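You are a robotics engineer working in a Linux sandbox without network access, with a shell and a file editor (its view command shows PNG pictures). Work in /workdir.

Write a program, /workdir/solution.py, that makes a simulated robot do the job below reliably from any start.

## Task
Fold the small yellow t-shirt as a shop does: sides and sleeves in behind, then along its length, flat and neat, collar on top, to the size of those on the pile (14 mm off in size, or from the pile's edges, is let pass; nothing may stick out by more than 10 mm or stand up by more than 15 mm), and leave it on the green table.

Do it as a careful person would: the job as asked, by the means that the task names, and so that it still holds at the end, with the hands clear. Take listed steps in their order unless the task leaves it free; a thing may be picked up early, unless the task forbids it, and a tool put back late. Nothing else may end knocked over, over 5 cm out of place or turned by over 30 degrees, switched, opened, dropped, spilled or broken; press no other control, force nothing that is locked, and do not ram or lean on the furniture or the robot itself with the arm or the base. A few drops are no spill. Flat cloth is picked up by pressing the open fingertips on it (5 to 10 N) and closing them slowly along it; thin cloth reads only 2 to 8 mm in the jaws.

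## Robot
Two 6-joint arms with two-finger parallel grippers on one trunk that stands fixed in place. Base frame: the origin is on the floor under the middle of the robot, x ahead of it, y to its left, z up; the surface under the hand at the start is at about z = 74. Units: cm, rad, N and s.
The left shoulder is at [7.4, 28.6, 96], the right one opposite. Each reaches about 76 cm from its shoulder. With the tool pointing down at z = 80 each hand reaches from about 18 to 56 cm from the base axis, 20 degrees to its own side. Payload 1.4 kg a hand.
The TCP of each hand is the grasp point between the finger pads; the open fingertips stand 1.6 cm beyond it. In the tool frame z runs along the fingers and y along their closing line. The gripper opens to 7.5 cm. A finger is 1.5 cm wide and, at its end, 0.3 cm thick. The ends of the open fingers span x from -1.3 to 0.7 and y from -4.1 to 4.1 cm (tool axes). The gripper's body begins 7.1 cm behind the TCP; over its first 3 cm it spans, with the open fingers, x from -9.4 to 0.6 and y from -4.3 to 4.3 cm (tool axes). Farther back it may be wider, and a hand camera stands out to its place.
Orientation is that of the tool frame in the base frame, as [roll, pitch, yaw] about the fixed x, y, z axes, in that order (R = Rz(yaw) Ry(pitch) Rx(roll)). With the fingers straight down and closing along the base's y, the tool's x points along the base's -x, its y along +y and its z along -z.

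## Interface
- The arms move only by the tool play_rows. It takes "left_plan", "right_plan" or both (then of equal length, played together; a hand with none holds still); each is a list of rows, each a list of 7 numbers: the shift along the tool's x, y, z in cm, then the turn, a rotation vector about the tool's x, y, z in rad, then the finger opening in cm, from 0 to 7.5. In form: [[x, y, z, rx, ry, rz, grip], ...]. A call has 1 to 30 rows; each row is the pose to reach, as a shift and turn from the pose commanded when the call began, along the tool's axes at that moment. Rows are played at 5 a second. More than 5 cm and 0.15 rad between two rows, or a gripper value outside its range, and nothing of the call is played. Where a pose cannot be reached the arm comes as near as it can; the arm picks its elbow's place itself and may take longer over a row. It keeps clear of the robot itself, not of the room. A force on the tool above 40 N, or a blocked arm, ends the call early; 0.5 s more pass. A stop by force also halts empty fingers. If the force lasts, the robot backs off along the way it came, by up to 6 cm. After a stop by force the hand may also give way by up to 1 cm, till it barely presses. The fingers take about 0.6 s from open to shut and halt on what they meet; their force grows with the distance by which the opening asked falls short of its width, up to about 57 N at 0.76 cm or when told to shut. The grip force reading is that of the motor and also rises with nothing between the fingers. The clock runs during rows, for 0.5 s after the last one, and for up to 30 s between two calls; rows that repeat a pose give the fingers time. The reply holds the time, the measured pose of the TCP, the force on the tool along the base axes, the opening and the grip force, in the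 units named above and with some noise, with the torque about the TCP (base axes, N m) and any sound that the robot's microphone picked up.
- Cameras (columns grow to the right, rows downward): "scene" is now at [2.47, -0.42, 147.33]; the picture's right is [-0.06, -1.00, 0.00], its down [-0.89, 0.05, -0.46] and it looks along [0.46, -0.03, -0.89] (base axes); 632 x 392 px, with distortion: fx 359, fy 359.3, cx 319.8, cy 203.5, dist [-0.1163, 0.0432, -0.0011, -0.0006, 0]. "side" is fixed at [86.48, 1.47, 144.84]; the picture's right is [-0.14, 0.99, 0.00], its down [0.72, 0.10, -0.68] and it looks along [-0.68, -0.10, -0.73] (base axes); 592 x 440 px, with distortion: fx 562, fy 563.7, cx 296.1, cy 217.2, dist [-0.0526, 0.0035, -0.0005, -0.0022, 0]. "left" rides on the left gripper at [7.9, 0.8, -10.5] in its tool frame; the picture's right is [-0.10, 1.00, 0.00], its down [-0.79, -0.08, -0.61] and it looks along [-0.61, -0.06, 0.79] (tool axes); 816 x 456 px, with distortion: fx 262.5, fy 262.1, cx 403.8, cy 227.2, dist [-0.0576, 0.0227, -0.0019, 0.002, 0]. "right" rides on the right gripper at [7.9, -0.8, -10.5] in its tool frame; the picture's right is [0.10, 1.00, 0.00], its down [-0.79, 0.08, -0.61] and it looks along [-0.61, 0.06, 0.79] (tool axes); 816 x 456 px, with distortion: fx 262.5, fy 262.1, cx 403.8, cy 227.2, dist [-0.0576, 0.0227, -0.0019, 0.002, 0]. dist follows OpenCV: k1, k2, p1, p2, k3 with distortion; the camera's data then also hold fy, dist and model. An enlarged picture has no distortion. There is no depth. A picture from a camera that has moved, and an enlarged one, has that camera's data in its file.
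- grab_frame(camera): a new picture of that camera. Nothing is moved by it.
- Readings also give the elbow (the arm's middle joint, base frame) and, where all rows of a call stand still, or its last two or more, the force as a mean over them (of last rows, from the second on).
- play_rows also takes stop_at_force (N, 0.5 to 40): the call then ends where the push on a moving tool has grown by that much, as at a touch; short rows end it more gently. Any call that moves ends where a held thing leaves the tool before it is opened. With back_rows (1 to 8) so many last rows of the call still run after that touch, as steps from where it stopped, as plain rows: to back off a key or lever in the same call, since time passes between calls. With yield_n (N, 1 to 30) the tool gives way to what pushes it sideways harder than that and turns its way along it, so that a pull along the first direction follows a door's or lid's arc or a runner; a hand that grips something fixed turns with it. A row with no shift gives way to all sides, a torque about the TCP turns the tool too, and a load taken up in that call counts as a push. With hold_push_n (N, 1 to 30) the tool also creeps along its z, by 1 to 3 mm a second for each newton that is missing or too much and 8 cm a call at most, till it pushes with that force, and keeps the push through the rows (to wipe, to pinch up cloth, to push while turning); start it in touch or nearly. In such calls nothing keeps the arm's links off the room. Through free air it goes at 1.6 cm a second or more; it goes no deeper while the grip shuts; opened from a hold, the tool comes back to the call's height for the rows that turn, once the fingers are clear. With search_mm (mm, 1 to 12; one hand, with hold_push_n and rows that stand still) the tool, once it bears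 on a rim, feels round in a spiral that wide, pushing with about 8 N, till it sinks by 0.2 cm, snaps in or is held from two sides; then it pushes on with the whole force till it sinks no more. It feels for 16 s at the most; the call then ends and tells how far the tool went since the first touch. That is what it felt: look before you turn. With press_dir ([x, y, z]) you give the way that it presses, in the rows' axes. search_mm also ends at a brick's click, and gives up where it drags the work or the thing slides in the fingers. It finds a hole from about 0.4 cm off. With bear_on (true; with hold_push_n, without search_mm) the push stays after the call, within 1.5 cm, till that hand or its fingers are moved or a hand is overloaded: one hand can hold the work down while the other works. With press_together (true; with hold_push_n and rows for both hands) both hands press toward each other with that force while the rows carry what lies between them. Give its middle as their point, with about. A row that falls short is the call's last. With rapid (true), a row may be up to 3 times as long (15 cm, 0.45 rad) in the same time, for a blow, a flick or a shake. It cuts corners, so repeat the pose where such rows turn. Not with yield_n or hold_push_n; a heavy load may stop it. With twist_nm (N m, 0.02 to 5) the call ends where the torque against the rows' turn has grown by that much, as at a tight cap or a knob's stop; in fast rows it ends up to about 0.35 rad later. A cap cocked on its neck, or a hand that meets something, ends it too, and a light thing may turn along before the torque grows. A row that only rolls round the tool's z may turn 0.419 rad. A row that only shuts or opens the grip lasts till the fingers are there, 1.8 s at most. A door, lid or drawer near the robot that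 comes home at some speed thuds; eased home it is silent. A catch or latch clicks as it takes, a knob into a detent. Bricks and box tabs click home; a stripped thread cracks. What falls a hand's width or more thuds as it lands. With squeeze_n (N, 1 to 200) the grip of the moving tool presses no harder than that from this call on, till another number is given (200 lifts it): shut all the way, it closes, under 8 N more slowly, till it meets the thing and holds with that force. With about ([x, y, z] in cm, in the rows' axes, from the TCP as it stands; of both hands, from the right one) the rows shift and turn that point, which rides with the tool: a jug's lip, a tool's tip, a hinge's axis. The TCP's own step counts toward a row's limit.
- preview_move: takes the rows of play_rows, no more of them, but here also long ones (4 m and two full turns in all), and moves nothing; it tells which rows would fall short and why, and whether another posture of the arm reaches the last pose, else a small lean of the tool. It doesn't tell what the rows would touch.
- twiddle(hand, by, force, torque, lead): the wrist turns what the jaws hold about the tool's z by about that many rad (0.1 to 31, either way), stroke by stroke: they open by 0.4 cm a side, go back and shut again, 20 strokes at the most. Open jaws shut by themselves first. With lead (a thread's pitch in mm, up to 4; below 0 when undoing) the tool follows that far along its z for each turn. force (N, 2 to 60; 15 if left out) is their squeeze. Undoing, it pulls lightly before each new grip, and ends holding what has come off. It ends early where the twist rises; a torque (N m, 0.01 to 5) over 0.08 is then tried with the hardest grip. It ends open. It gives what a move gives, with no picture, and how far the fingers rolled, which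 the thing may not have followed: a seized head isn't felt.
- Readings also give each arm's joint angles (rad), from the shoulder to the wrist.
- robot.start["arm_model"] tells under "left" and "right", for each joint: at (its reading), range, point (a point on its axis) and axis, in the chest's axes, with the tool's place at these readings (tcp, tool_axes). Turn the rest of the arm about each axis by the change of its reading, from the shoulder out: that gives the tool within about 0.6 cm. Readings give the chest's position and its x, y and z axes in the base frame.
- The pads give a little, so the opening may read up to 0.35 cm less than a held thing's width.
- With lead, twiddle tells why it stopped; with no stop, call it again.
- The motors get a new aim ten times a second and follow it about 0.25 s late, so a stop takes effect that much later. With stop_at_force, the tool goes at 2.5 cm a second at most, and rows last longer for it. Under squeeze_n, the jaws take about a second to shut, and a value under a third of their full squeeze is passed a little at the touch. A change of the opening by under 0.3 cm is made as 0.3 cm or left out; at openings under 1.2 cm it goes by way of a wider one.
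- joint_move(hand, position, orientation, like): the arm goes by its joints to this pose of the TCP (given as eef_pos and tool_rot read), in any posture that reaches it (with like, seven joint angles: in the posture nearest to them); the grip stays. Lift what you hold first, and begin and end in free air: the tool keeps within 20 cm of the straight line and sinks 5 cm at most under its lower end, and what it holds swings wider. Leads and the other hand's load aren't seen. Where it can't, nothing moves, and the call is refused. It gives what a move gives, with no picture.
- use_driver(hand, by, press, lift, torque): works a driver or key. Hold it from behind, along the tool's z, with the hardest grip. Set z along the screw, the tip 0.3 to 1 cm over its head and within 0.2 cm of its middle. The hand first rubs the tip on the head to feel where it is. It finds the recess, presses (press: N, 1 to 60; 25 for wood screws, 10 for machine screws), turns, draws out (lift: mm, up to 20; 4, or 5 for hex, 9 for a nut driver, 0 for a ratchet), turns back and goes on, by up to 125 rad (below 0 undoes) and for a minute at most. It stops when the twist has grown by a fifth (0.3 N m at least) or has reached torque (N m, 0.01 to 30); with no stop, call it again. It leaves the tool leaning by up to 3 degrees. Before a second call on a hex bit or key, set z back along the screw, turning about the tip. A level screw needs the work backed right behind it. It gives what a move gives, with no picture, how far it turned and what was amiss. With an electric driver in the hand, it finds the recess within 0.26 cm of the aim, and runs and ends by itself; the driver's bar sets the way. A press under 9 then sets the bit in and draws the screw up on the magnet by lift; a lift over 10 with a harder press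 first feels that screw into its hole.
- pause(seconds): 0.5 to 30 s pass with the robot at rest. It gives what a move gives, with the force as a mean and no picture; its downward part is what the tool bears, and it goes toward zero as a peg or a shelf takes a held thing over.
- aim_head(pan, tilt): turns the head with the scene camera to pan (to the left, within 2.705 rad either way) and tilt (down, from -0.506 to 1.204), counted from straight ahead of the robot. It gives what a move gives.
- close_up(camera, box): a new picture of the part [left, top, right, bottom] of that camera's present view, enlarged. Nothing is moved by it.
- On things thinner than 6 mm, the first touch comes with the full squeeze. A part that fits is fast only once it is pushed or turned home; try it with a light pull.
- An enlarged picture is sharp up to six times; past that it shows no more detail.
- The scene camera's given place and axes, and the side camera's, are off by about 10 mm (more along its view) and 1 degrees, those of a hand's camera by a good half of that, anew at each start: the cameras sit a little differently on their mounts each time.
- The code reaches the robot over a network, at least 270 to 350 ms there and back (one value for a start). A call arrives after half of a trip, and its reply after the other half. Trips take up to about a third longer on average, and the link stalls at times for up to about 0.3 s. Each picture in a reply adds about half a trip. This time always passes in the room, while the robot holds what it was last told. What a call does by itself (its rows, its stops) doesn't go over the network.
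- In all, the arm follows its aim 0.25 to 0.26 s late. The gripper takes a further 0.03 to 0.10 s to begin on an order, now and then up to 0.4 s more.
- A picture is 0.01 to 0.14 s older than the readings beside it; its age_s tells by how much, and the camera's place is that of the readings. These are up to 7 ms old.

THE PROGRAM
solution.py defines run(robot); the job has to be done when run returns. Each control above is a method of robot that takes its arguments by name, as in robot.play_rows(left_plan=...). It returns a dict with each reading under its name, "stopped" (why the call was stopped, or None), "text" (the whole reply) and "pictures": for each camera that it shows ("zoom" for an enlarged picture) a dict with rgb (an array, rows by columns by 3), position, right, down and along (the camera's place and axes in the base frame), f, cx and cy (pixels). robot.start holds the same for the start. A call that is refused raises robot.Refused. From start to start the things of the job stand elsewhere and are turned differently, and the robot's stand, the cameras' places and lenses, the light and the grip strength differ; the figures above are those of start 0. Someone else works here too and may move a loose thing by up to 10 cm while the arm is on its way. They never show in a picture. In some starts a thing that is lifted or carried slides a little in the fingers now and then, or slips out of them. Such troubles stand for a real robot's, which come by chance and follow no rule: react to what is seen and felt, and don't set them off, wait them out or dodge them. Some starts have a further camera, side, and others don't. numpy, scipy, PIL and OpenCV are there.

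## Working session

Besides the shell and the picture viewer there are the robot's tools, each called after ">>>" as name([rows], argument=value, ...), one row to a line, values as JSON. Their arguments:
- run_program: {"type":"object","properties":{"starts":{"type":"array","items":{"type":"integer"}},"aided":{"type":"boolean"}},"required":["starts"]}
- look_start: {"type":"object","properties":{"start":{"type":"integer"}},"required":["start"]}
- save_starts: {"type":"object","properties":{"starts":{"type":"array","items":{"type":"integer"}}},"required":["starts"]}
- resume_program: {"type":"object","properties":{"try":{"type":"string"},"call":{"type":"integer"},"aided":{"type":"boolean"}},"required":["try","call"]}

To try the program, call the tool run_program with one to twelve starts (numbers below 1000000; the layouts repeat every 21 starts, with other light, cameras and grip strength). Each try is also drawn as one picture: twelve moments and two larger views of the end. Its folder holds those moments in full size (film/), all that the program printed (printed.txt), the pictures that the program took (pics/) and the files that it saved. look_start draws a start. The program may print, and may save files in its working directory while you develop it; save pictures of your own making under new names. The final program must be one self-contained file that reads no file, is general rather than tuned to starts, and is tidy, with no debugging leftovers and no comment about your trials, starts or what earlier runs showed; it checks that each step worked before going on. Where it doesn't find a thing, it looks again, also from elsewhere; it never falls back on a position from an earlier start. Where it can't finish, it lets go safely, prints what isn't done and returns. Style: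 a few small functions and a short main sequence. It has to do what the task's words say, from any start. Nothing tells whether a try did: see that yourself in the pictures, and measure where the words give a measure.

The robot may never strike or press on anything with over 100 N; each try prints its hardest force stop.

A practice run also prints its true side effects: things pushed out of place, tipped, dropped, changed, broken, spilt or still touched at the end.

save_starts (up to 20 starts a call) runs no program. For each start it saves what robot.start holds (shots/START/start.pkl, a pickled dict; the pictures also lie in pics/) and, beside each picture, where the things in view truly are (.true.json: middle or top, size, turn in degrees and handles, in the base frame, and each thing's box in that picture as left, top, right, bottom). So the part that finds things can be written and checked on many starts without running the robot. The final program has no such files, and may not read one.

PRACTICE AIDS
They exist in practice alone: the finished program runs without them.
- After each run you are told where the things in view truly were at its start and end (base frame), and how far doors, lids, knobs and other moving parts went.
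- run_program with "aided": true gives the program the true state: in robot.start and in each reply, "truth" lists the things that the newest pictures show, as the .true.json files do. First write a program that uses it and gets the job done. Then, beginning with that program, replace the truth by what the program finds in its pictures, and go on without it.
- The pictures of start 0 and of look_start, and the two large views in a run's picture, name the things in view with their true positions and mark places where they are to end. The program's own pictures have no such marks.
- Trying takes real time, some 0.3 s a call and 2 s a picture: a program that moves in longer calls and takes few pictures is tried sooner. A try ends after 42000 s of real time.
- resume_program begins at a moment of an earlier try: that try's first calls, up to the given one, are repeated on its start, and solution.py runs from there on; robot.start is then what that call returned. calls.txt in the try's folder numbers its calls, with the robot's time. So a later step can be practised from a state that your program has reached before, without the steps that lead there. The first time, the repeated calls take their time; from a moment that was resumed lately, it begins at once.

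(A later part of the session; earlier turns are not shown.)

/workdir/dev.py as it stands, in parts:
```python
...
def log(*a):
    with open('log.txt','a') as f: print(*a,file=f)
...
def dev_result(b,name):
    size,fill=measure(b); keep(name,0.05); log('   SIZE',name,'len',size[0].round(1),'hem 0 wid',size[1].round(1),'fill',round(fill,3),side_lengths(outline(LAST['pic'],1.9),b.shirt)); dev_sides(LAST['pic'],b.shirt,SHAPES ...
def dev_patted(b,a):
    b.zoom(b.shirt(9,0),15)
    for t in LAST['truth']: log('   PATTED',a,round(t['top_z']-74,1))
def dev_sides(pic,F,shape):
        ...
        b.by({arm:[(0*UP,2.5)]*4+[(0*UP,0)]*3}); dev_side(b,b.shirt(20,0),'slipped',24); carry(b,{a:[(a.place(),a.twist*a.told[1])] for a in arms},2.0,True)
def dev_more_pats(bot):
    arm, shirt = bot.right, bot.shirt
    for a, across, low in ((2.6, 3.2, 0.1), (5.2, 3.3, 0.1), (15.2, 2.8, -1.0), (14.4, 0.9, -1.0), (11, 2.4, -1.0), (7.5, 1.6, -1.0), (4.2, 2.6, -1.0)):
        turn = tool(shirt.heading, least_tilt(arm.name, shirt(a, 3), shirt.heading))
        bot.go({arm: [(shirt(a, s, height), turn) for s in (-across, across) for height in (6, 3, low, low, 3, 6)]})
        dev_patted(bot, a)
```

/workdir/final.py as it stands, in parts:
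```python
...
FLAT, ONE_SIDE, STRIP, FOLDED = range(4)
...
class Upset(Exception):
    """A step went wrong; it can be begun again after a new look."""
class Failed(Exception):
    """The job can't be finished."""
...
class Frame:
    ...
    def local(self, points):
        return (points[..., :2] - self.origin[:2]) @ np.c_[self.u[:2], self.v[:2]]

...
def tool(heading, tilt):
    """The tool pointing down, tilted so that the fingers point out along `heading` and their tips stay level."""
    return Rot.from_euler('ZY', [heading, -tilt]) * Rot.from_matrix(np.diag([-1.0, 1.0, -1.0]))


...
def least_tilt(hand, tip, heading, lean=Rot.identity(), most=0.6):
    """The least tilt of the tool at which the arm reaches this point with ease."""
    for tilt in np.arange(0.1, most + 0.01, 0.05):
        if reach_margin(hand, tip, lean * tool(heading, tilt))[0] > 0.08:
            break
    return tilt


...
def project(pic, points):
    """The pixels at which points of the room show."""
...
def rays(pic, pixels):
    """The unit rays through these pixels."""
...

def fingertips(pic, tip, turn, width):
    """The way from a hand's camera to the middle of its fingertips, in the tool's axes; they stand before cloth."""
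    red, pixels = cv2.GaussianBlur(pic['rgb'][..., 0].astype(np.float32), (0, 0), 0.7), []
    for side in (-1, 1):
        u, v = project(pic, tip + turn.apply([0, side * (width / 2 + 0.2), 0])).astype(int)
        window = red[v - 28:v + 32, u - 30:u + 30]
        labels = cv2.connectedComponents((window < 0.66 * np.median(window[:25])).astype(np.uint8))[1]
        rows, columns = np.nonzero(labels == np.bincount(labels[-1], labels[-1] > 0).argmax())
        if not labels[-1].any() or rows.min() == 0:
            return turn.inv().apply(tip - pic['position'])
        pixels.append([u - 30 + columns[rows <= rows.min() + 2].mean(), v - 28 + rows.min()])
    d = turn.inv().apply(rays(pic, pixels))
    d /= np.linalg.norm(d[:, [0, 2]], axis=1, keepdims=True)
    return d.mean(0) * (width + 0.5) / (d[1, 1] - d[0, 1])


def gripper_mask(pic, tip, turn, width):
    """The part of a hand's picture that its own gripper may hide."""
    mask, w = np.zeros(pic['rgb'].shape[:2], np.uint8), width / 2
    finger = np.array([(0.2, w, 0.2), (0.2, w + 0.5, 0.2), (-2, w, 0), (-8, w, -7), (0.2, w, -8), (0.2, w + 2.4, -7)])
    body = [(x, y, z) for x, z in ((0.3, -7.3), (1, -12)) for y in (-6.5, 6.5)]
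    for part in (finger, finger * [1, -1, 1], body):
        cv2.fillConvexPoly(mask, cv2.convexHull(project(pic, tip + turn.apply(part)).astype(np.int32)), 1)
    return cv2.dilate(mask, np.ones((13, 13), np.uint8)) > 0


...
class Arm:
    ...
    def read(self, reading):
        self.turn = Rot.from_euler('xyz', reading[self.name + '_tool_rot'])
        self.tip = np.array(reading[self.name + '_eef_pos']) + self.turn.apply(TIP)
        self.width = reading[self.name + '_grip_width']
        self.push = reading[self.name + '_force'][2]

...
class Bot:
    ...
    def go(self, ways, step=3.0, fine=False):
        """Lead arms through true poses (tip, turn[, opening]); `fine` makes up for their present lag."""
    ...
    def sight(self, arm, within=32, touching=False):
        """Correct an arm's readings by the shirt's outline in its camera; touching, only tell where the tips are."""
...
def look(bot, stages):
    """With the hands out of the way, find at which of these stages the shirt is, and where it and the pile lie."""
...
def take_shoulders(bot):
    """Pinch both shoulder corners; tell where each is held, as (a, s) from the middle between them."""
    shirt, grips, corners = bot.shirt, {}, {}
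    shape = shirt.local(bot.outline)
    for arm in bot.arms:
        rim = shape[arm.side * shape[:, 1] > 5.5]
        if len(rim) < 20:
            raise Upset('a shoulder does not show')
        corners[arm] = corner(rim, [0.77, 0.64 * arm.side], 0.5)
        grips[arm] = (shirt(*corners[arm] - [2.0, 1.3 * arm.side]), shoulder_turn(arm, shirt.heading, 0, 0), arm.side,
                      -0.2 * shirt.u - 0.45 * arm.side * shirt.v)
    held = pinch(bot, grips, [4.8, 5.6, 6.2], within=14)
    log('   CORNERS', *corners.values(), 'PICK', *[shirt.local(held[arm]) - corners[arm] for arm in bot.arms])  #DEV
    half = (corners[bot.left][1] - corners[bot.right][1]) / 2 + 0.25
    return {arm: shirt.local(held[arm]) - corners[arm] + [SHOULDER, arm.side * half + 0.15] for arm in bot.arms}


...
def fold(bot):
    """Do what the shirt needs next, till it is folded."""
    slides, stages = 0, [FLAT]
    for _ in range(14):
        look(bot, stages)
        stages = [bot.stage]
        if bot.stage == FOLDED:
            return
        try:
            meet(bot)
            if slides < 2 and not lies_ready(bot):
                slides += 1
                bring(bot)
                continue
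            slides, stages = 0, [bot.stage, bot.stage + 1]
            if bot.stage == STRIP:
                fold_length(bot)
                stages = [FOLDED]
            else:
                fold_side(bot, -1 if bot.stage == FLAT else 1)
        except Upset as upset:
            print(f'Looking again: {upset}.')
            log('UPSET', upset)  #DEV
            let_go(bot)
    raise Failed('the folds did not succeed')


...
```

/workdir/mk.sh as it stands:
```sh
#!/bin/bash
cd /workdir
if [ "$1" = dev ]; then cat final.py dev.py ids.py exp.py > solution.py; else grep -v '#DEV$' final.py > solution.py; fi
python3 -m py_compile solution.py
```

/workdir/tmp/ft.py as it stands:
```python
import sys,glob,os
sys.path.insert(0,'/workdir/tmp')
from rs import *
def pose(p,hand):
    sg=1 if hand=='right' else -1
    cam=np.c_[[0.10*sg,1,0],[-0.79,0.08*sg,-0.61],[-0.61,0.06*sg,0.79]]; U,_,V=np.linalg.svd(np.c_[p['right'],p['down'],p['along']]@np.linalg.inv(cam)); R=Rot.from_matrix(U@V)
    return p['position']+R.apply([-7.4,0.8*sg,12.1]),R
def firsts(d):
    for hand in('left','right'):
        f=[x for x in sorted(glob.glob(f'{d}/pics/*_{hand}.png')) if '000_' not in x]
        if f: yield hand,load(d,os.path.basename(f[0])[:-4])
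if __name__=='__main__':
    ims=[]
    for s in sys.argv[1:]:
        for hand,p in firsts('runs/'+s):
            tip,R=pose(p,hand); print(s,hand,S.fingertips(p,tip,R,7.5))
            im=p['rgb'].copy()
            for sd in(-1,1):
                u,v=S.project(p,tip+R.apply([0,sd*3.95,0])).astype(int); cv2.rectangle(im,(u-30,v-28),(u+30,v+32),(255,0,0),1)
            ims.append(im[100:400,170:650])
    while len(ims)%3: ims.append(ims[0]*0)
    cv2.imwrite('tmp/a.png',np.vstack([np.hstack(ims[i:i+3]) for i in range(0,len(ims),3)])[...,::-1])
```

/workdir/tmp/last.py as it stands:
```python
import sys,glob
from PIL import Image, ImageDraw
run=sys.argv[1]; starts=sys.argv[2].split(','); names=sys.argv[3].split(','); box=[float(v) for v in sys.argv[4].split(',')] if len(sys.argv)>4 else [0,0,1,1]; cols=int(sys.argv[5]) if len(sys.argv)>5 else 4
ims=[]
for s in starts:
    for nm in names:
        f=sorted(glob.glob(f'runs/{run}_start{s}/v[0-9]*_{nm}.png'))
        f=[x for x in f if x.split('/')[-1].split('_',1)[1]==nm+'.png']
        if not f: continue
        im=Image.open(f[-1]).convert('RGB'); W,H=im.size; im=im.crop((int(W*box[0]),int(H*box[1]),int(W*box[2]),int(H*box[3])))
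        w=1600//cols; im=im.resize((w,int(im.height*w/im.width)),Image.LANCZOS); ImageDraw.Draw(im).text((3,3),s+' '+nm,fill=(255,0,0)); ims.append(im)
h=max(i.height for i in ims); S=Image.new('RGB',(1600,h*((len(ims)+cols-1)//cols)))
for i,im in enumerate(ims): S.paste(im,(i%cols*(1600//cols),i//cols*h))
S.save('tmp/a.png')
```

View /workdir/tmp/a.png

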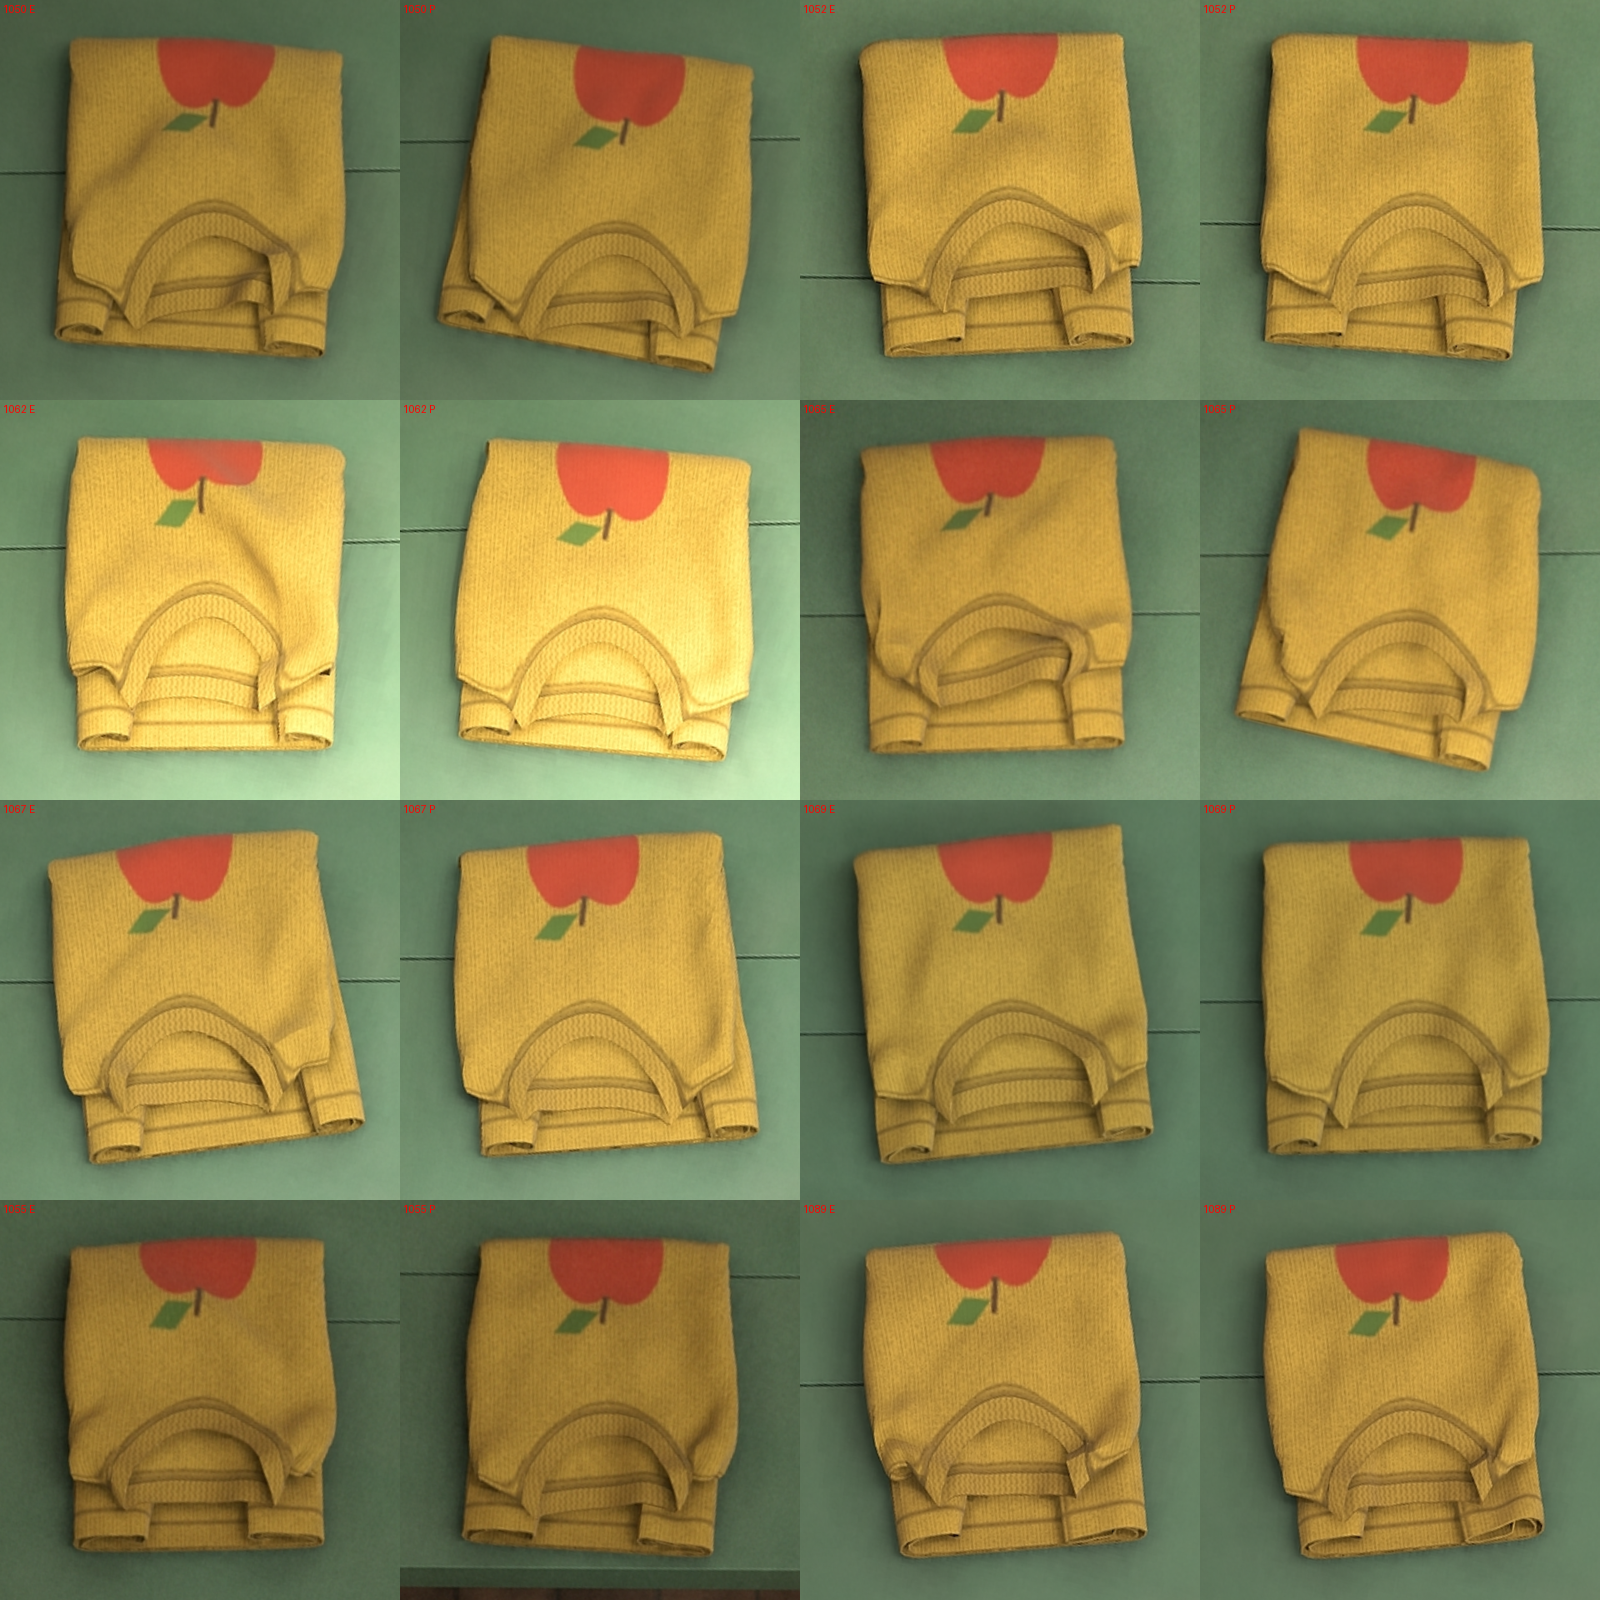

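```bash
cd /workdir && cat tmp/tru.py && python3 - <<'EOF'
s=open('final.py').read()
a=s.index("def fingertips("); b=s.index("def gripper_mask(")
s=s[:a]+'''def fingertips(pic, tip, turn, width):
    """The way from a hand's camera to the middle of its fingertips, in the tool's axes; they show narrow and dark."""
    green = cv2.GaussianBlur(pic['rgb'][..., 1].astype(np.float32), (0, 0), 0.7)
    dark = (green < 0.68 * cv2.morphologyEx(green, cv2.MORPH_CLOSE, np.ones((1, 25), np.uint8))).astype(np.uint8)
    given, pixels = turn.inv().apply(tip - pic['position']), []
    for side in (-1, 1):
        u, v = project(pic, tip + turn.apply([0, side * (width / 2 + 0.2), 0])).astype(int) - [36, 32]
        count, labels, stats, _ = cv2.connectedComponentsWithStats(dark[v:v + 80, u:u + 72])
        if count < 2:
            return given
        rows, columns = np.nonzero(labels == 1 + stats[1:, cv2.CC_STAT_AREA].argmax())
        pixels.append([u + columns[rows <= rows.min() + 2].mean(), v + rows.min()])
    d = turn.inv().apply(rays(pic, pixels))
    d /= np.linalg.norm(d[:, [0, 2]], axis=1, keepdims=True)
    seen = d.mean(0) * (width + 0.5) / (d[1, 1] - d[0, 1])
    return seen if np.linalg.norm(seen - given) < 3 else given


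'''+s[b:]
s=s.replace('''    shape = shirt.local(bot.outline)
    for arm in bot.arms:
        rim = shape[arm.side * shape[:, 1] > 5.5]
        if len(rim) < 20:
            raise Upset('a shoulder does not show')
''','''    shape = shirt.local(bot.outline)
    top = shape[shape[:, 0] > shape[:, 0].max() - 7]
    for arm in bot.arms:
        rim = top[arm.side * top[:, 1] > min(5.5, (arm.side * top[:, 1]).max() - 1.5)]
''')
s=s.replace("""            log('UPSET', upset)  #DEV
""","""            log('UPSET', upset)  #DEV
            dev_upset()  #DEV
""")
open('final.py','w').write(s)
d=open('dev.py').read()
d=d[:d.index('def dev_more_pats')]
d=d.replace("""log('   PATTED',a,round(t['top_z']-74,1))""","""log('   PATTED',a,round(t['top_z']-74,1),t)""")
d+='''def dev_upset():
    LAST['ups']=LAST.get('ups',0)+1
    if LAST['ups']>=3: raise Failed('dev: too many upsets')
def dev_more_pats(bot):
    look(bot,[FOLDED]); dev_result(bot,'Q')
    arm, shirt = bot.left, bot.shirt
    bot.go({arm: [(shirt(4, 0, 9), tool(shirt.heading, 0.2), 7.5)]}, 4.5)
    bot.sight(arm)
    for a, across in ((15.2, 2.6), (13, 1.2), (10.5, 2.4), (7.5, 1.4), (5, 2.8), (3.2, 2.4)):
        turn = tool(shirt.heading, least_tilt(arm.name, shirt(a, -3), shirt.heading))
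        bot.go({arm: [(shirt(a, s, height), turn) for s in (across, -across) for height in (6, 3, 0.1, 0.1, 3, 6)]})
        dev_patted(bot, a)
'''
open('dev.py','w').write(d)
EOF
./mk.sh dev; timeout 500 python3 tmp/mock.py 2>&1 | tail -3; python3 tmp/ft.py 026_start1058 019_start17 021_start10; cp final.py tmp/final_027.py
```

```text
import sys,re,glob,ast,numpy as np,cv2
np.set_printoptions(precision=1,suppress=True)
for d in sorted(glob.glob(f'runs/{sys.argv[1]}_start*'),key=lambda d:int(d.split('start')[1])):
    L=open(d+'/log.txt').read()
    for nm in sys.argv[2].split(','):
        m=re.findall(r'truth '+nm+r' (\{.*\})',L)
        if not m: continue
        t=ast.literal_eval(m[-1]); c=np.array(t['corners']); o=c[np.argsort(c[:,0])[:2]]; o=o[np.argsort(o[:,1])]; n=np.array(t['neck'])
        v=o[1,:2]-o[0,:2]; v/=np.linalg.norm(v); u=np.array([v[1],-v[0]]); h=(o[0,:2]+o[1,:2])/2
        Q=np.c_[(c[:,:2]-h)@u,(c[:,:2]-h)@v]; s=re.findall(r'SIZE '+nm+r' len (\S+) hem \S+ wid (\S+)',L)
        print(d.split('start')[1].rjust(3),nm,'a',Q[:,0],'s',Q[:,1],'neck',np.array([(n[:2]-h)@u,(n[:2]-h)@v]),'z',round(t['top_z']-74,1),'cz',c[:,2]-74,s[-1:] )
Folded to 16.8 x 15.8 cm.
218.39999999999998
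026_start1058 left [-6.3  -0.42 11.16]
026_start1058 right [-8.42  0.78 12.84]
019_start17 left [-7.53 -1.07 12.93]
019_start17 right [-7.2   0.62 11.88]
021_start10 left [-7.5  -0.22 11.21]
021_start10 right [-6.47  0.77 12.11]
```

>>> run_program(starts=[1058,1072,1074,1077,1078,1081,1082,1083,1084,1085,1087,1088], aided=true)

```text
start 1058: the program ran to its end; ended at 250 s after 159 calls; force stops 0; side effects: none; picture: runs/027_start1058/film.png
truly, at the start (base frame, cm): green table top [59.0, -30.0, 74.0], turned -90.0 degrees; small yellow t-shirt middle [47.7, -20.6, 74.2], its own corners (two of the hem, then the upper outer ends) [[27.5, -30.9, 74.2], [31.8, -4.4, 74.5], [59.7, -1.3, 74.3], [53.0, -42.6, 74.3]], the middle of its top edge [63.5, -23.1, 74.2], 100% lying open; folded teal t-shirt middle [39.5, -60.0, 77.0], turned -57.0 degrees; folded white t-shirt middle [40.5, -60.1, 75.0], turned -60.0 degrees
truly, at the end (base frame, cm): green table top [59.0, -30.0, 74.0], turned -90.0 degrees; small yellow t-shirt middle [43.3, 0.5, 75.1], its own corners (two of the hem, then the upper outer ends) [[33.5, -5.0, 74.7], [34.2, 6.6, 74.7], [46.1, -0.2, 74.5], [42.3, 5.2, 75.7]], the middle of its top edge [35.7, 0.1, 74.6], 29% lying open; folded teal t-shirt middle [39.5, -60.0, 77.0], turned -57.0 degrees; folded white t-shirt middle [40.5, -60.1, 75.0], turned -60.0 degrees
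Folded to 17.0 x 16.6 cm.

start 1072: the program ran to its end; ended at 274 s after 172 calls; force stops 0; side effects: none; picture: runs/027_start1072/film.png
truly, at the start (base frame, cm): green table top [59.0, -30.0, 74.0], turned -90.0 degrees; small yellow t-shirt middle [46.5, -22.3, 74.2], its own corners (two of the hem, then the upper outer ends) [[30.6, -38.5, 74.2], [26.4, -11.9, 74.5], [51.8, -0.3, 74.3], [58.4, -41.6, 74.3]], the middle of its top edge [62.3, -19.8, 74.2], 100% lying open
truly, at the end (base frame, cm): green table top [59.0, -30.0, 74.0], turned -90.0 degrees; small yellow t-shirt middle [44.9, -3.9, 75.1], its own corners (two of the hem, then the upper outer ends) [[35.6, -10.6, 74.7], [34.9, 0.3, 74.6], [45.4, -5.4, 74.5], [43.2, -0.7, 75.4]], the middle of its top edge [38.0, -5.0, 74.6], 31% lying open; folded teal t-shirt middle [48.2, -60.0, 77.0], turned -94.0 degrees; folded white t-shirt middle [49.0, -61.3, 75.0], turned -96.0 degrees
Folded to 17.6 x 16.9 cm.

start 1074: the program ran to its end; ended at 296 s after 171 calls; force stops 0; side effects: none; picture: runs/027_start1074/film.png
truly, at the start (base frame, cm): green table top [64.0, -20.0, 74.0], turned -90.0 degrees; small yellow t-shirt middle [52.7, -7.8, 74.2], its own corners (two of the hem, then the upper outer ends) [[33.0, -19.0, 74.2], [36.2, 7.7, 74.5], [63.9, 11.9, 74.3], [58.9, -29.7, 74.3]], the middle of its top edge [68.6, -9.8, 74.2], 100% lying open
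truly, at the end (base frame, cm): green table top [64.0, -20.0, 74.0], turned -90.0 degrees; small yellow t-shirt middle [45.2, -3.7, 75.2], its own corners (two of the hem, then the upper outer ends) [[35.2, -9.0, 74.7], [36.1, 2.5, 74.7], [46.3, -4.3, 74.5], [44.3, -0.1, 75.6]], the middle of its top edge [37.8, -4.4, 74.6], 31% lying open; folded teal t-shirt middle [50.2, -47.1, 77.0], turned -120.0 degrees; folded white t-shirt middle [50.5, -48.2, 75.0], turned -123.0 degrees
Folded to 17.4 x 17.0 cm.

start 1077: the program ran to its end; ended at 302 s after 181 calls; force stops 0; side effects: none; picture: runs/027_start1077/film.png
truly, at the start (base frame, cm): green table top [69.0, -30.0, 74.0], turned -90.0 degrees; small yellow t-shirt middle [57.9, -21.1, 74.2], its own corners (two of the hem, then the upper outer ends) [[43.3, -38.4, 74.2], [37.2, -12.2, 74.5], [61.7, 1.2, 74.3], [71.3, -39.5, 74.3]], the middle of its top edge [73.6, -17.4, 74.2], 100% lying open; folded teal t-shirt middle [48.0, -54.6, 77.0], turned -101.0 degrees; folded white t-shirt middle [48.6, -56.3, 75.0], turned -104.0 degrees
truly, at the end (base frame, cm): green table top [69.0, -30.0, 74.0], turned -90.0 degrees; small yellow t-shirt middle [46.0, 0.6, 75.2], its own corners (two of the hem, then the upper outer ends) [[36.7, -1.4, 75.6], [37.3, 2.4, 74.9], [46.3, -1.9, 75.0], [44.3, 4.2, 76.3]], the middle of its top edge [38.2, -0.3, 75.7], 27% lying open; folded teal t-shirt middle [48.0, -54.6, 77.0], turned -101.0 degrees; folded white t-shirt middle [48.6, -56.3, 75.0], turned -104.0 degrees
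Folded to 16.9 x 15.5 cm.

start 1078: the program ran to its end; ended at 289 s after 173 calls; force stops 0; side effects: none; picture: runs/027_start1078/film.png
truly, at the start (base frame, cm): green table top [64.0, -20.0, 74.0], turned -90.0 degrees; small yellow t-shirt middle [51.5, -11.9, 74.2], its own corners (two of the hem, then the upper outer ends) [[33.7, -25.9, 74.2], [32.8, 1.0, 74.5], [59.6, 9.3, 74.3], [60.9, -32.5, 74.3]], the middle of its top edge [67.5, -11.4, 74.2], 100% lying open
truly, at the end (base frame, cm): green table top [64.0, -20.0, 74.0], turned -90.0 degrees; small yellow t-shirt middle [46.6, 0.7, 75.2], its own corners (two of the hem, then the upper outer ends) [[36.2, -3.1, 74.7], [38.3, 7.8, 74.7], [46.4, -0.3, 74.5], [46.2, 2.1, 75.1]], the middle of its top edge [39.1, 1.2, 74.8], 30% lying open; folded teal t-shirt middle [46.0, -50.9, 77.0], turned -116.0 degrees; folded white t-shirt middle [46.3, -52.2, 75.0], turned -118.0 degrees
Folded to 17.3 x 17.3 cm.

start 1081: the program ran to its end; ended at 287 s after 176 calls; force stops 0; side effects: none; picture: runs/027_start1081/film.png
truly, at the start (base frame, cm): green table top [69.0, -25.0, 74.0], turned -90.0 degrees; small yellow t-shirt middle [60.0, -14.9, 74.2], its own corners (two of the hem, then the upper outer ends) [[41.0, -27.3, 74.2], [42.6, -0.4, 74.5], [70.0, 5.4, 74.3], [67.4, -36.3, 74.3]], the middle of its top edge [76.0, -15.9, 74.2], 100% lying open; folded teal t-shirt middle [51.1, -51.1, 77.0], turned -101.0 degrees; folded white t-shirt middle [51.8, -52.8, 75.0], turned -104.0 degrees
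truly, at the end (base frame, cm): green table top [69.0, -25.0, 74.0], turned -90.0 degrees; small yellow t-shirt middle [46.1, -1.2, 75.2], its own corners (two of the hem, then the upper outer ends) [[36.9, -4.0, 74.8], [36.9, 0.8, 74.6], [48.5, -0.7, 74.5], [45.0, 2.9, 76.1]], the middle of its top edge [38.6, -1.6, 74.9], 28% lying open; folded teal t-shirt middle [51.1, -51.1, 77.0], turned -101.0 degrees; folded white t-shirt middle [51.8, -52.8, 75.0], turned -104.0 degrees
Folded to 17.1 x 16.1 cm.

start 1082: the program ran to its end; ended at 409 s after 246 calls; force stops 0; side effects: none; picture: runs/027_start1082/film.png
truly, at the start (base frame, cm): green table top [69.0, -30.0, 74.0], turned -90.0 degrees; small yellow t-shirt middle [55.9, -21.4, 74.2], its own corners (two of the hem, then the upper outer ends) [[40.6, -38.1, 74.2], [35.5, -11.7, 74.5], [60.6, 0.8, 74.3], [68.5, -40.3, 74.3]], the middle of its top edge [71.7, -18.4, 74.2], 100% lying open; folded teal t-shirt middle [47.9, -51.8, 77.0], turned -85.0 degrees; folded white t-shirt middle [49.1, -52.3, 75.0], turned -87.0 degrees
truly, at the end (base frame, cm): green table top [69.0, -30.0, 74.0], turned -90.0 degrees; small yellow t-shirt middle [46.7, -1.9, 75.3], its own corners (two of the hem, then the upper outer ends) [[38.4, -4.2, 74.8], [38.3, 0.1, 74.6], [46.9, -1.2, 74.5], [45.1, 0.2, 75.8]], the middle of its top edge [38.5, -1.8, 75.0], 28% lying open; folded teal t-shirt middle [47.9, -51.8, 77.0], turned -85.0 degrees; folded white t-shirt middle [49.1, -52.3, 75.0], turned -87.0 degrees
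Looking again: the fingers caught no cloth.
Looking again: the fingers caught no cloth.
Not done: the shirt is folded, but to 16.4 x 16.4 cm, not to the size of the pile.

start 1083: the program ran to its end; ended at 268 s after 170 calls; force stops 0; side effects: none; picture: runs/027_start1083/film.png
truly, at the start (base frame, cm): green table top [64.0, -20.0, 74.0], turned -90.0 degrees; small yellow t-shirt middle [53.0, -6.7, 74.2], its own corners (two of the hem, then the upper outer ends) [[34.2, -19.5, 74.2], [35.3, 7.4, 74.5], [62.5, 13.8, 74.3], [60.9, -27.9, 74.3]], the middle of its top edge [69.0, -7.3, 74.2], 100% lying open
truly, at the end (base frame, cm): green table top [64.0, -20.0, 74.0], turned -90.0 degrees; small yellow t-shirt middle [47.6, -0.4, 75.1], its own corners (two of the hem, then the upper outer ends) [[38.7, -8.3, 74.7], [36.6, 3.2, 74.8], [48.9, -1.6, 74.5], [46.1, 3.3, 75.5]], the middle of its top edge [40.7, -0.9, 74.6], 31% lying open; folded teal t-shirt middle [54.3, -49.9, 77.0], turned -56.0 degrees; folded white t-shirt middle [55.3, -50.1, 75.0], turned -59.0 degrees
Folded to 17.8 x 17.2 cm.

start 1084: the program ran to its end; ended at 272 s after 171 calls; force stops 0; side effects: none; picture: runs/027_start1084/film.png
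truly, at the start (base frame, cm): green table top [64.0, -20.0, 74.0], turned -90.0 degrees; small yellow t-shirt middle [54.9, -9.4, 74.2], its own corners (two of the hem, then the upper outer ends) [[35.6, -21.4, 74.2], [37.8, 5.4, 74.5], [65.2, 10.7, 74.3], [62.0, -31.0, 74.3]], the middle of its top edge [70.9, -10.7, 74.2], 100% lying open
truly, at the end (base frame, cm): green table top [64.0, -20.0, 74.0], turned -90.0 degrees; small yellow t-shirt middle [46.7, 0.1, 75.3], its own corners (two of the hem, then the upper outer ends) [[36.5, -5.3, 74.7], [38.0, 6.2, 74.6], [48.3, -0.2, 74.4], [46.0, 4.1, 76.3]], the middle of its top edge [39.4, -0.1, 74.6], 29% lying open; folded teal t-shirt middle [55.6, -51.1, 77.0], turned -79.0 degrees; folded white t-shirt middle [56.7, -51.1, 75.0], turned -81.0 degrees
Folded to 17.4 x 16.5 cm.

start 1085: the program ran to its end; ended at 279 s after 175 calls; force stops 0; side effects: none; picture: runs/027_start1085/film.png
truly, at the start (base frame, cm): green table top [64.0, -15.0, 74.0], turned -90.0 degrees; small yellow t-shirt middle [57.0, -6.2, 74.2], its own corners (two of the hem, then the upper outer ends) [[37.3, -17.5, 74.2], [40.5, 9.3, 74.5], [68.1, 13.5, 74.3], [63.2, -28.0, 74.3]], the middle of its top edge [72.9, -8.1, 74.2], 100% lying open
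truly, at the end (base frame, cm): green table top [64.0, -15.0, 74.0], turned -90.0 degrees; small yellow t-shirt middle [43.1, -2.7, 75.2], its own corners (two of the hem, then the upper outer ends) [[33.1, -7.1, 74.7], [34.8, 4.0, 74.6], [44.3, -4.2, 74.5], [41.9, 1.4, 75.9]], the middle of its top edge [35.7, -2.4, 74.6], 29% lying open; folded teal t-shirt middle [45.5, -41.8, 77.0], turned -121.0 degrees; folded white t-shirt middle [45.7, -42.8, 75.0], turned -124.0 degrees
Folded to 17.0 x 16.1 cm.

start 1087: the program ran to its end; ended at 295 s after 174 calls; force stops 0; side effects: none; picture: runs/027_start1087/film.png
truly, at the start (base frame, cm): green table top [64.0, -20.0, 74.0], turned -90.0 degrees; small yellow t-shirt middle [50.0, -11.8, 74.2], its own corners (two of the hem, then the upper outer ends) [[31.6, -25.1, 74.2], [31.9, 1.9, 74.5], [59.0, 9.0, 74.3], [58.5, -32.8, 74.3]], the middle of its top edge [66.0, -12.0, 74.2], 100% lying open
truly, at the end (base frame, cm): green table top [64.0, -20.0, 74.0], turned -90.0 degrees; small yellow t-shirt middle [45.0, -0.8, 75.2], its own corners (two of the hem, then the upper outer ends) [[35.5, -6.2, 74.7], [35.6, 4.8, 74.7], [46.4, -1.3, 74.5], [42.9, 1.8, 75.6]], the middle of its top edge [37.6, -1.0, 74.6], 28% lying open; folded teal t-shirt middle [49.3, -50.8, 77.0], turned -101.0 degrees; folded white t-shirt middle [49.9, -52.6, 75.0], turned -104.0 degrees
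Folded to 17.3 x 16.5 cm.

start 1088: the program ran to its end; ended at 287 s after 178 calls; force stops 0; side effects: none; picture: runs/027_start1088/film.png
truly, at the start (base frame, cm): green table top [64.0, -20.0, 74.0], turned -90.0 degrees; small yellow t-shirt middle [56.2, -8.6, 74.2], its own corners (two of the hem, then the upper outer ends) [[37.4, -21.3, 74.2], [38.6, 5.6, 74.5], [65.8, 11.9, 74.3], [64.0, -29.9, 74.3]], the middle of its top edge [72.2, -9.3, 74.2], 100% lying open
truly, at the end (base frame, cm): green table top [64.0, -20.0, 74.0], turned -90.0 degrees; small yellow t-shirt middle [44.8, 0.1, 75.1], its own corners (two of the hem, then the upper outer ends) [[35.2, -3.8, 74.7], [35.6, 4.7, 74.6], [45.4, -1.7, 74.5], [43.8, 4.1, 75.5]], the middle of its top edge [37.3, -1.1, 74.8], 28% lying open; folded teal t-shirt middle [42.1, -50.4, 77.0], turned -87.0 degrees; folded white t-shirt middle [43.1, -51.1, 75.0], turned -90.0 degrees
Folded to 17.1 x 16.1 cm.
```

```bash
cd /workdir; for d in runs/027_start*; do echo -n "${d#runs/027_start} "; grep -E "truth E " $d/log.txt | sed -E "s/.*'top_z': ([0-9.]+).*/\1/" | awk '{printf "%.1f | ", $1-74}'; grep PATTED $d/log.txt | awk '{printf "%s ", $3}'; grep "SIZE" $d/log.txt | awk '{printf "| %s %sx%s %s ", $2,$4,$8,$10}'; python3 tmp/tru.py 027 E,Q,P | grep "^${d#runs/027_start} " | sed -E 's/.*neck \[ *[-0-9.]+ +([-0-9.]+) *\].*/\1/' | tr '\n' ' '; echo; done; grep -E "FOLD|CUFF|PICK|HELD|sight|UPSET|LAND|CORNERS|HEM|SLIDE|TRY|MISS|LOOK|tipv" runs/027_start1082/log.txt | cut -c1-130 | head -90
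```

```text
1058 3.6 | 3.6 3.6 3.6 3.7 3.8 3.5 3.5 3.5 3.5 3.6 3.1 3.0 | E 17.3x16.3 0.962 | Q 17.0x16.4 0.957 | P 17.0x16.6 0.942 -0.2 -0.5 -0.5 
1072 3.6 | 3.2 3.2 3.0 3.1 3.0 2.9 2.8 2.8 2.9 2.9 2.9 2.9 | E 17.6x16.6 0.963 | Q 17.6x16.8 0.958 | P 17.6x16.9 0.954 -0.2 -0.3 -0.3 
1074 4.1 | 3.5 3.5 3.5 3.5 3.4 3.3 3.3 3.3 3.3 3.3 3.2 3.1 | E 17.4x16.8 0.963 | Q 17.4x17.1 0.958 | P 17.4x17.1 0.957 -1.1 -1.3 -1.3 
1077 3.6 | 3.6 3.6 3.4 3.2 3.1 3.1 3.1 3.1 3.0 3.0 3.0 3.0 | E 17.0x15.3 0.97 | Q 17.0x15.4 0.963 | P 16.9x15.5 0.965 -0.5 -0.8 -0.7 
1078 4.2 | 3.9 3.8 3.6 3.5 3.5 3.5 3.5 3.5 3.2 3.2 3.2 3.2 | E 17.4x17.1 0.946 | Q 17.4x17.2 0.948 | P 17.3x17.3 0.951 -1.2 -1.3 -1.2 
1081 3.9 | 3.3 3.3 3.2 3.2 3.2 3.2 3.1 3.0 3.1 3.1 3.1 3.1 | E 17.3x15.8 0.956 | Q 17.2x16.0 0.959 | P 17.1x16.1 0.955 0.7 0.2 0.2 
1082 4.2 | 3.7 3.7 3.5 3.5 3.5 3.4 3.4 3.4 3.3 3.3 3.3 3.3 | E 16.5x16.0 0.953 | Q 16.4x16.2 0.958 | P 16.4x16.4 0.953 0.9 0.5 0.5 
1083 3.9 | 3.3 3.3 3.0 3.1 3.1 3.1 2.9 2.9 2.9 3.0 3.0 3.0 | E 17.4x17.1 0.959 | Q 17.8x17.0 0.958 | P 17.8x17.2 0.955 1. 0.9 0.9 
1084 3.8 | 3.2 3.2 3.2 3.2 3.2 3.1 3.1 3.1 3.0 3.1 3.1 3.1 | E 17.6x16.2 0.96 | Q 17.4x16.4 0.961 | P 17.3x16.5 0.953 -0.3 -0.3 -0.4 
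1085 3.8 | 3.8 3.8 3.8 3.8 3.7 3.2 3.2 3.2 3.0 3.0 2.9 2.8 | E 17.0x15.6 0.972 | Q 17.0x16.0 0.961 | P 17.0x16.1 0.958 -0.2 -0.3 -0.4 
1087 3.8 | 3.5 3.5 3.6 3.5 3.4 3.0 3.0 3.0 3.0 3.0 2.9 2.9 | E 17.3x16.0 0.962 | Q 17.4x16.4 0.953 | P 17.3x16.5 0.952 0.1 -0.1 -0.2 
1088 3.7 | 3.1 3.0 2.9 2.9 2.9 2.9 2.9 2.9 2.9 2.9 2.9 2.8 | E 17.3x15.9 0.966 | Q 17.1x15.9 0.969 | P 17.2x16.1 0.963 -0.7 -0.7 -0.8 
LOOK 0 1.0 [ 39.91 -24.47   0.21]
   tipv left [-7.38 -1.3  12.31]
   sight left  at [46.8  -9.43 85.63] off [ 1.56  0.94 -0.  ] turn [ 0.6 -1.3  2. ] q 0.88 n 1040
   tipv right [-8.07  0.81 11.89]
   sight right  at [ 54.1  -21.6   88.81] off [1.97 0.59 0.18] turn [-1.2 -0.3  2.3] q 1.0 n 722
SLIDE [ 39.91 -24.47   0.21] to [ 37.59 -15.73   0.  ] by [11  6] tilt 0.1
   sight right  at [ 49.66 -16.71  79.02] off [1.77 0.29 0.09] turn [-1.2 -0.3  2.9] q 0.99 n 854
   MISS [ 0.22  0.1  -0.  ]
LOOK 0 1.0 [ 38.43 -15.87  -0.01]
   CUFF 25.72 19.5
FOLD -1 [0.5 0.5]
   sight right  at [ 64.55 -10.8   83.82] off [1.86 0.78 0.22] turn [-1.4 -0.2  2.1] q 1.0 n 847
   sight right  at [ 64.48 -37.58  78.24] off [ 2.3   1.06 -0.16] turn [-0.4 -0.   1.6] q 0.88 n 602
   sight right TOUCH at [ 63.86 -37.39  74.17] off [ 1.92  1.24 -0.16] turn [ 0.1 -0.5 -0. ] q 0.99 n 405
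   MISS [ 0.1  -0.21 -0.  ]
   TRY 0 ['right']
   PICK 25.62 19.29
   HELD 0.48 2.65 z 4.6 line 9.3 7.78
   HELD 1.23 2.41 z 4.6 line 8.31 7.5
   HELD 1.55 2.2 z 4.3 line 7.7 7.36
LOOK 1 1.0 [ 38.86 -16.87  -0.  ]
SLIDE [ 38.83 -16.87  -0.01] to [ 38.08 -31.18   0.25] by [14.   0.7] tilt 0.1
   sight right  at [ 53.3  -16.45  78.48] off [1.95 0.73 0.01] turn [-1.6 -0.5  2.1] q 1.0 n 716
   MISS [ 0.02 -0.05 -0.  ]
LOOK 1 1.0 [ 38.94 -31.61   0.29]
   CUFF 25.46 19.47
FOLD 1 [0.45 0.5 ]
   sight right  at [ 65.1  -29.9   83.45] off [ 2.31  0.18 -0.41] turn [-0.1 -1.   1.9] q 0.97 n 557
   sight right  at [55.9  -2.96 79.15] off [ 1.52  0.8  -0.04] turn [-2.  -1.   2.3] q 0.85 n 735
   sight right TOUCH at [56.69 -3.87 74.11] off [ 0.94  0.59 -0.07] turn [-2.7 -2.   4.4] q 1.0 n 446
   MISS [ 0.14  0.14 -0.  ]
   TRY 0 ['right']
   PICK 25.28 19.38
   HELD 0.66 2.7 z 5.6 line 8.55 7.37
   HELD 1.19 2.47 z 5.1 line 8.37 7.27
   HELD 1.79 2.24 z 5.3 line 7.4 7.13
LOOK 2 1.0 [ 39.07 -30.92   0.28]
SLIDE [ 39.07 -30.92   0.28] to [27.    0.02 -0.  ] by [16.3  0. ] tilt 0.45
   sight right  at [ 54.88 -26.36  78.98] off [2.4  0.29 0.06] turn [-0.  -0.8  1.5] q 0.94 n 534
   MISS [-0.88 -0.12 -0.  ]
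LOOK 2 1.0 [26.49  0.64 -0.04]
   sight left  at [41.52 10.28 84.99] off [ 2.21 -0.19 -0.23] turn [ 2.6 -0.6  3.2] q 0.8 n 557
   sight right  at [ 41.43 -10.14  84.52] off [ 3.07  1.02 -0.33] turn [-3.2 -0.1  0.8] q 0.83 n 572
   sight left  at [61.72  5.52 78.45] off [ 2.32  0.12 -0.85] turn [ 3.1 -2.3  2. ] q 0.96 n 426
   sight right  at [59.91 -6.07 78.61] off [ 2.42  1.67 -0.66] turn [-2.4 -1.1  1.6] q 0.98 n 450
   MISS [ 0.49 -0.38  0.  ] [0.14 0.34 0.  ]
   TRY 0 ['right']
   sight left  at [61.07  5.29 78.72] off [ 1.69  0.2  -1.08] turn [ 3.6 -2.6  0.2] q 0.92 n 400
   MISS [ 0.79 -0.82  0.  ]
   TRY 1 ['right']
   sight left  at [61.31  4.77 79.08] off [ 1.52 -0.07 -0.65] turn [ 4.3 -2.2 -2. ] q 0.95 n 341
   MISS [ 0.44 -0.86  0.  ]
   TRY 2 ['right']
UPSET the fingers caught no cloth
LOOK 2 1.0 [27.28 -0.51 -0.02]
   sight left  at [42.27 10.41 86.  ] off [ 2.67 -0.07 -0.05] turn [ 2.8 -0.   1.9] q 0.74 n 575
   sight right  at [ 41.46 -12.44  84.74] off [ 3.45  1.36 -0.77] turn [-2.5 -0.4  1. ] q 0.71 n 649
   sight left  at [61.9   5.17 78.2 ] off [ 2.85 -0.03 -0.77] turn [ 2.9 -1.7  0.5] q 0.8 n 507
   sight right  at [61.13 -6.21 78.58] off [ 3.01  2.12 -1.08] turn [-2.5 -0.8  2.3] q 0.92 n 438
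   MISS [ 0.28 -0.42  0.  ] [0.16 0.42 0.  ]
   TRY 0 ['right']
   sight left  at [61.55  4.97 78.46] off [ 2.29 -0.38 -1.23] turn [ 3.  -1.1 -0.7] q 0.82 n 432
   MISS [ 0.87 -1.03  0.  ]
   TRY 1 ['right']
   sight left  at [61.95  4.64 78.78] off [ 2.26 -0.76 -1.39] turn [ 2.1 -0.4 -2.1] q 0.87 n 386
   MISS [ 0.64 -1.51  0.  ]
   TRY 2 ['right']
UPSET the fingers caught no cloth
LOOK 2 1.0 [28.27 -0.6  -0.02]
   sight left  at [42.31 10.82 86.09] off [ 3.48 -0.09 -0.71] turn [0.8 0.6 1.5] q 0.74 n 563
   sight right  at [ 41.23 -13.02  84.79] off [ 3.71  1.41 -1.01] turn [-2.1 -0.3  1.2] q 0.71 n 600
   sight left  at [61.81  5.53 78.64] off [ 2.61  0.31 -0.88] turn [-0.7 -0.8 -0. ] q 0.89 n 463
   sight right  at [61.67 -6.79 78.8 ] off [ 2.88  2.08 -1.07] turn [-1.5 -0.5  2.8] q 0.98 n 416
   MISS [ 0.22 -0.42  0.  ] [0.02 0.29 0.  ]
   TRY 0 ['left', 'right']
   CORNERS [34.43  6.56] [34.46 -6.58] PICK [-2.22 -0.89] [-2.01  1.01]
   HEM [39.23 -1.72  0.05] short -0.9 [-1.9  -0.18] [-2.28  0.45]
   LAND 3.5 None [ 3.68 -0.04] [ 3.7  -0.03] [7.38 7.31]
   LAND 1.3 [16.46 16.79] [ 1.59 -0.15] [1.63 0.17] [4.84 4.67]
   LAND 0 [16.21 16.49] [-0.04 -0.44] [ 0.14 -0.33] [2.94 3.17]
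   HELDEND {'left': np.float64(16.156665627933638), 'right': np.float64(16.24813068693543)}
LOOK 3 0.7 [39.2  -1.05  0.05]
   sight right  at [41.89 -1.86 83.32] off [ 2.27  0.6  -1.1 ] turn [-2.3  0.5  1.3] q 0.8 n 507
LOOK 3 0.73 [39.2  -1.38  0.05]
   sight left  at [41.52 -0.1  82.87] off [ 2.03  0.76 -1.25] turn [ 1.6 -0.6  2.2] q 0.94 n 468
LOOK 3 0.7 [39.2  -1.24  0.04]
```

```bash
cd /workdir && python3 tmp/last.py 027 1082 H0,H1,H2,H3,S0,S1,S2,S3,E,E_side,P,P_side 0.05,0.05,0.95,0.9 4
```

```text
(no output)
```

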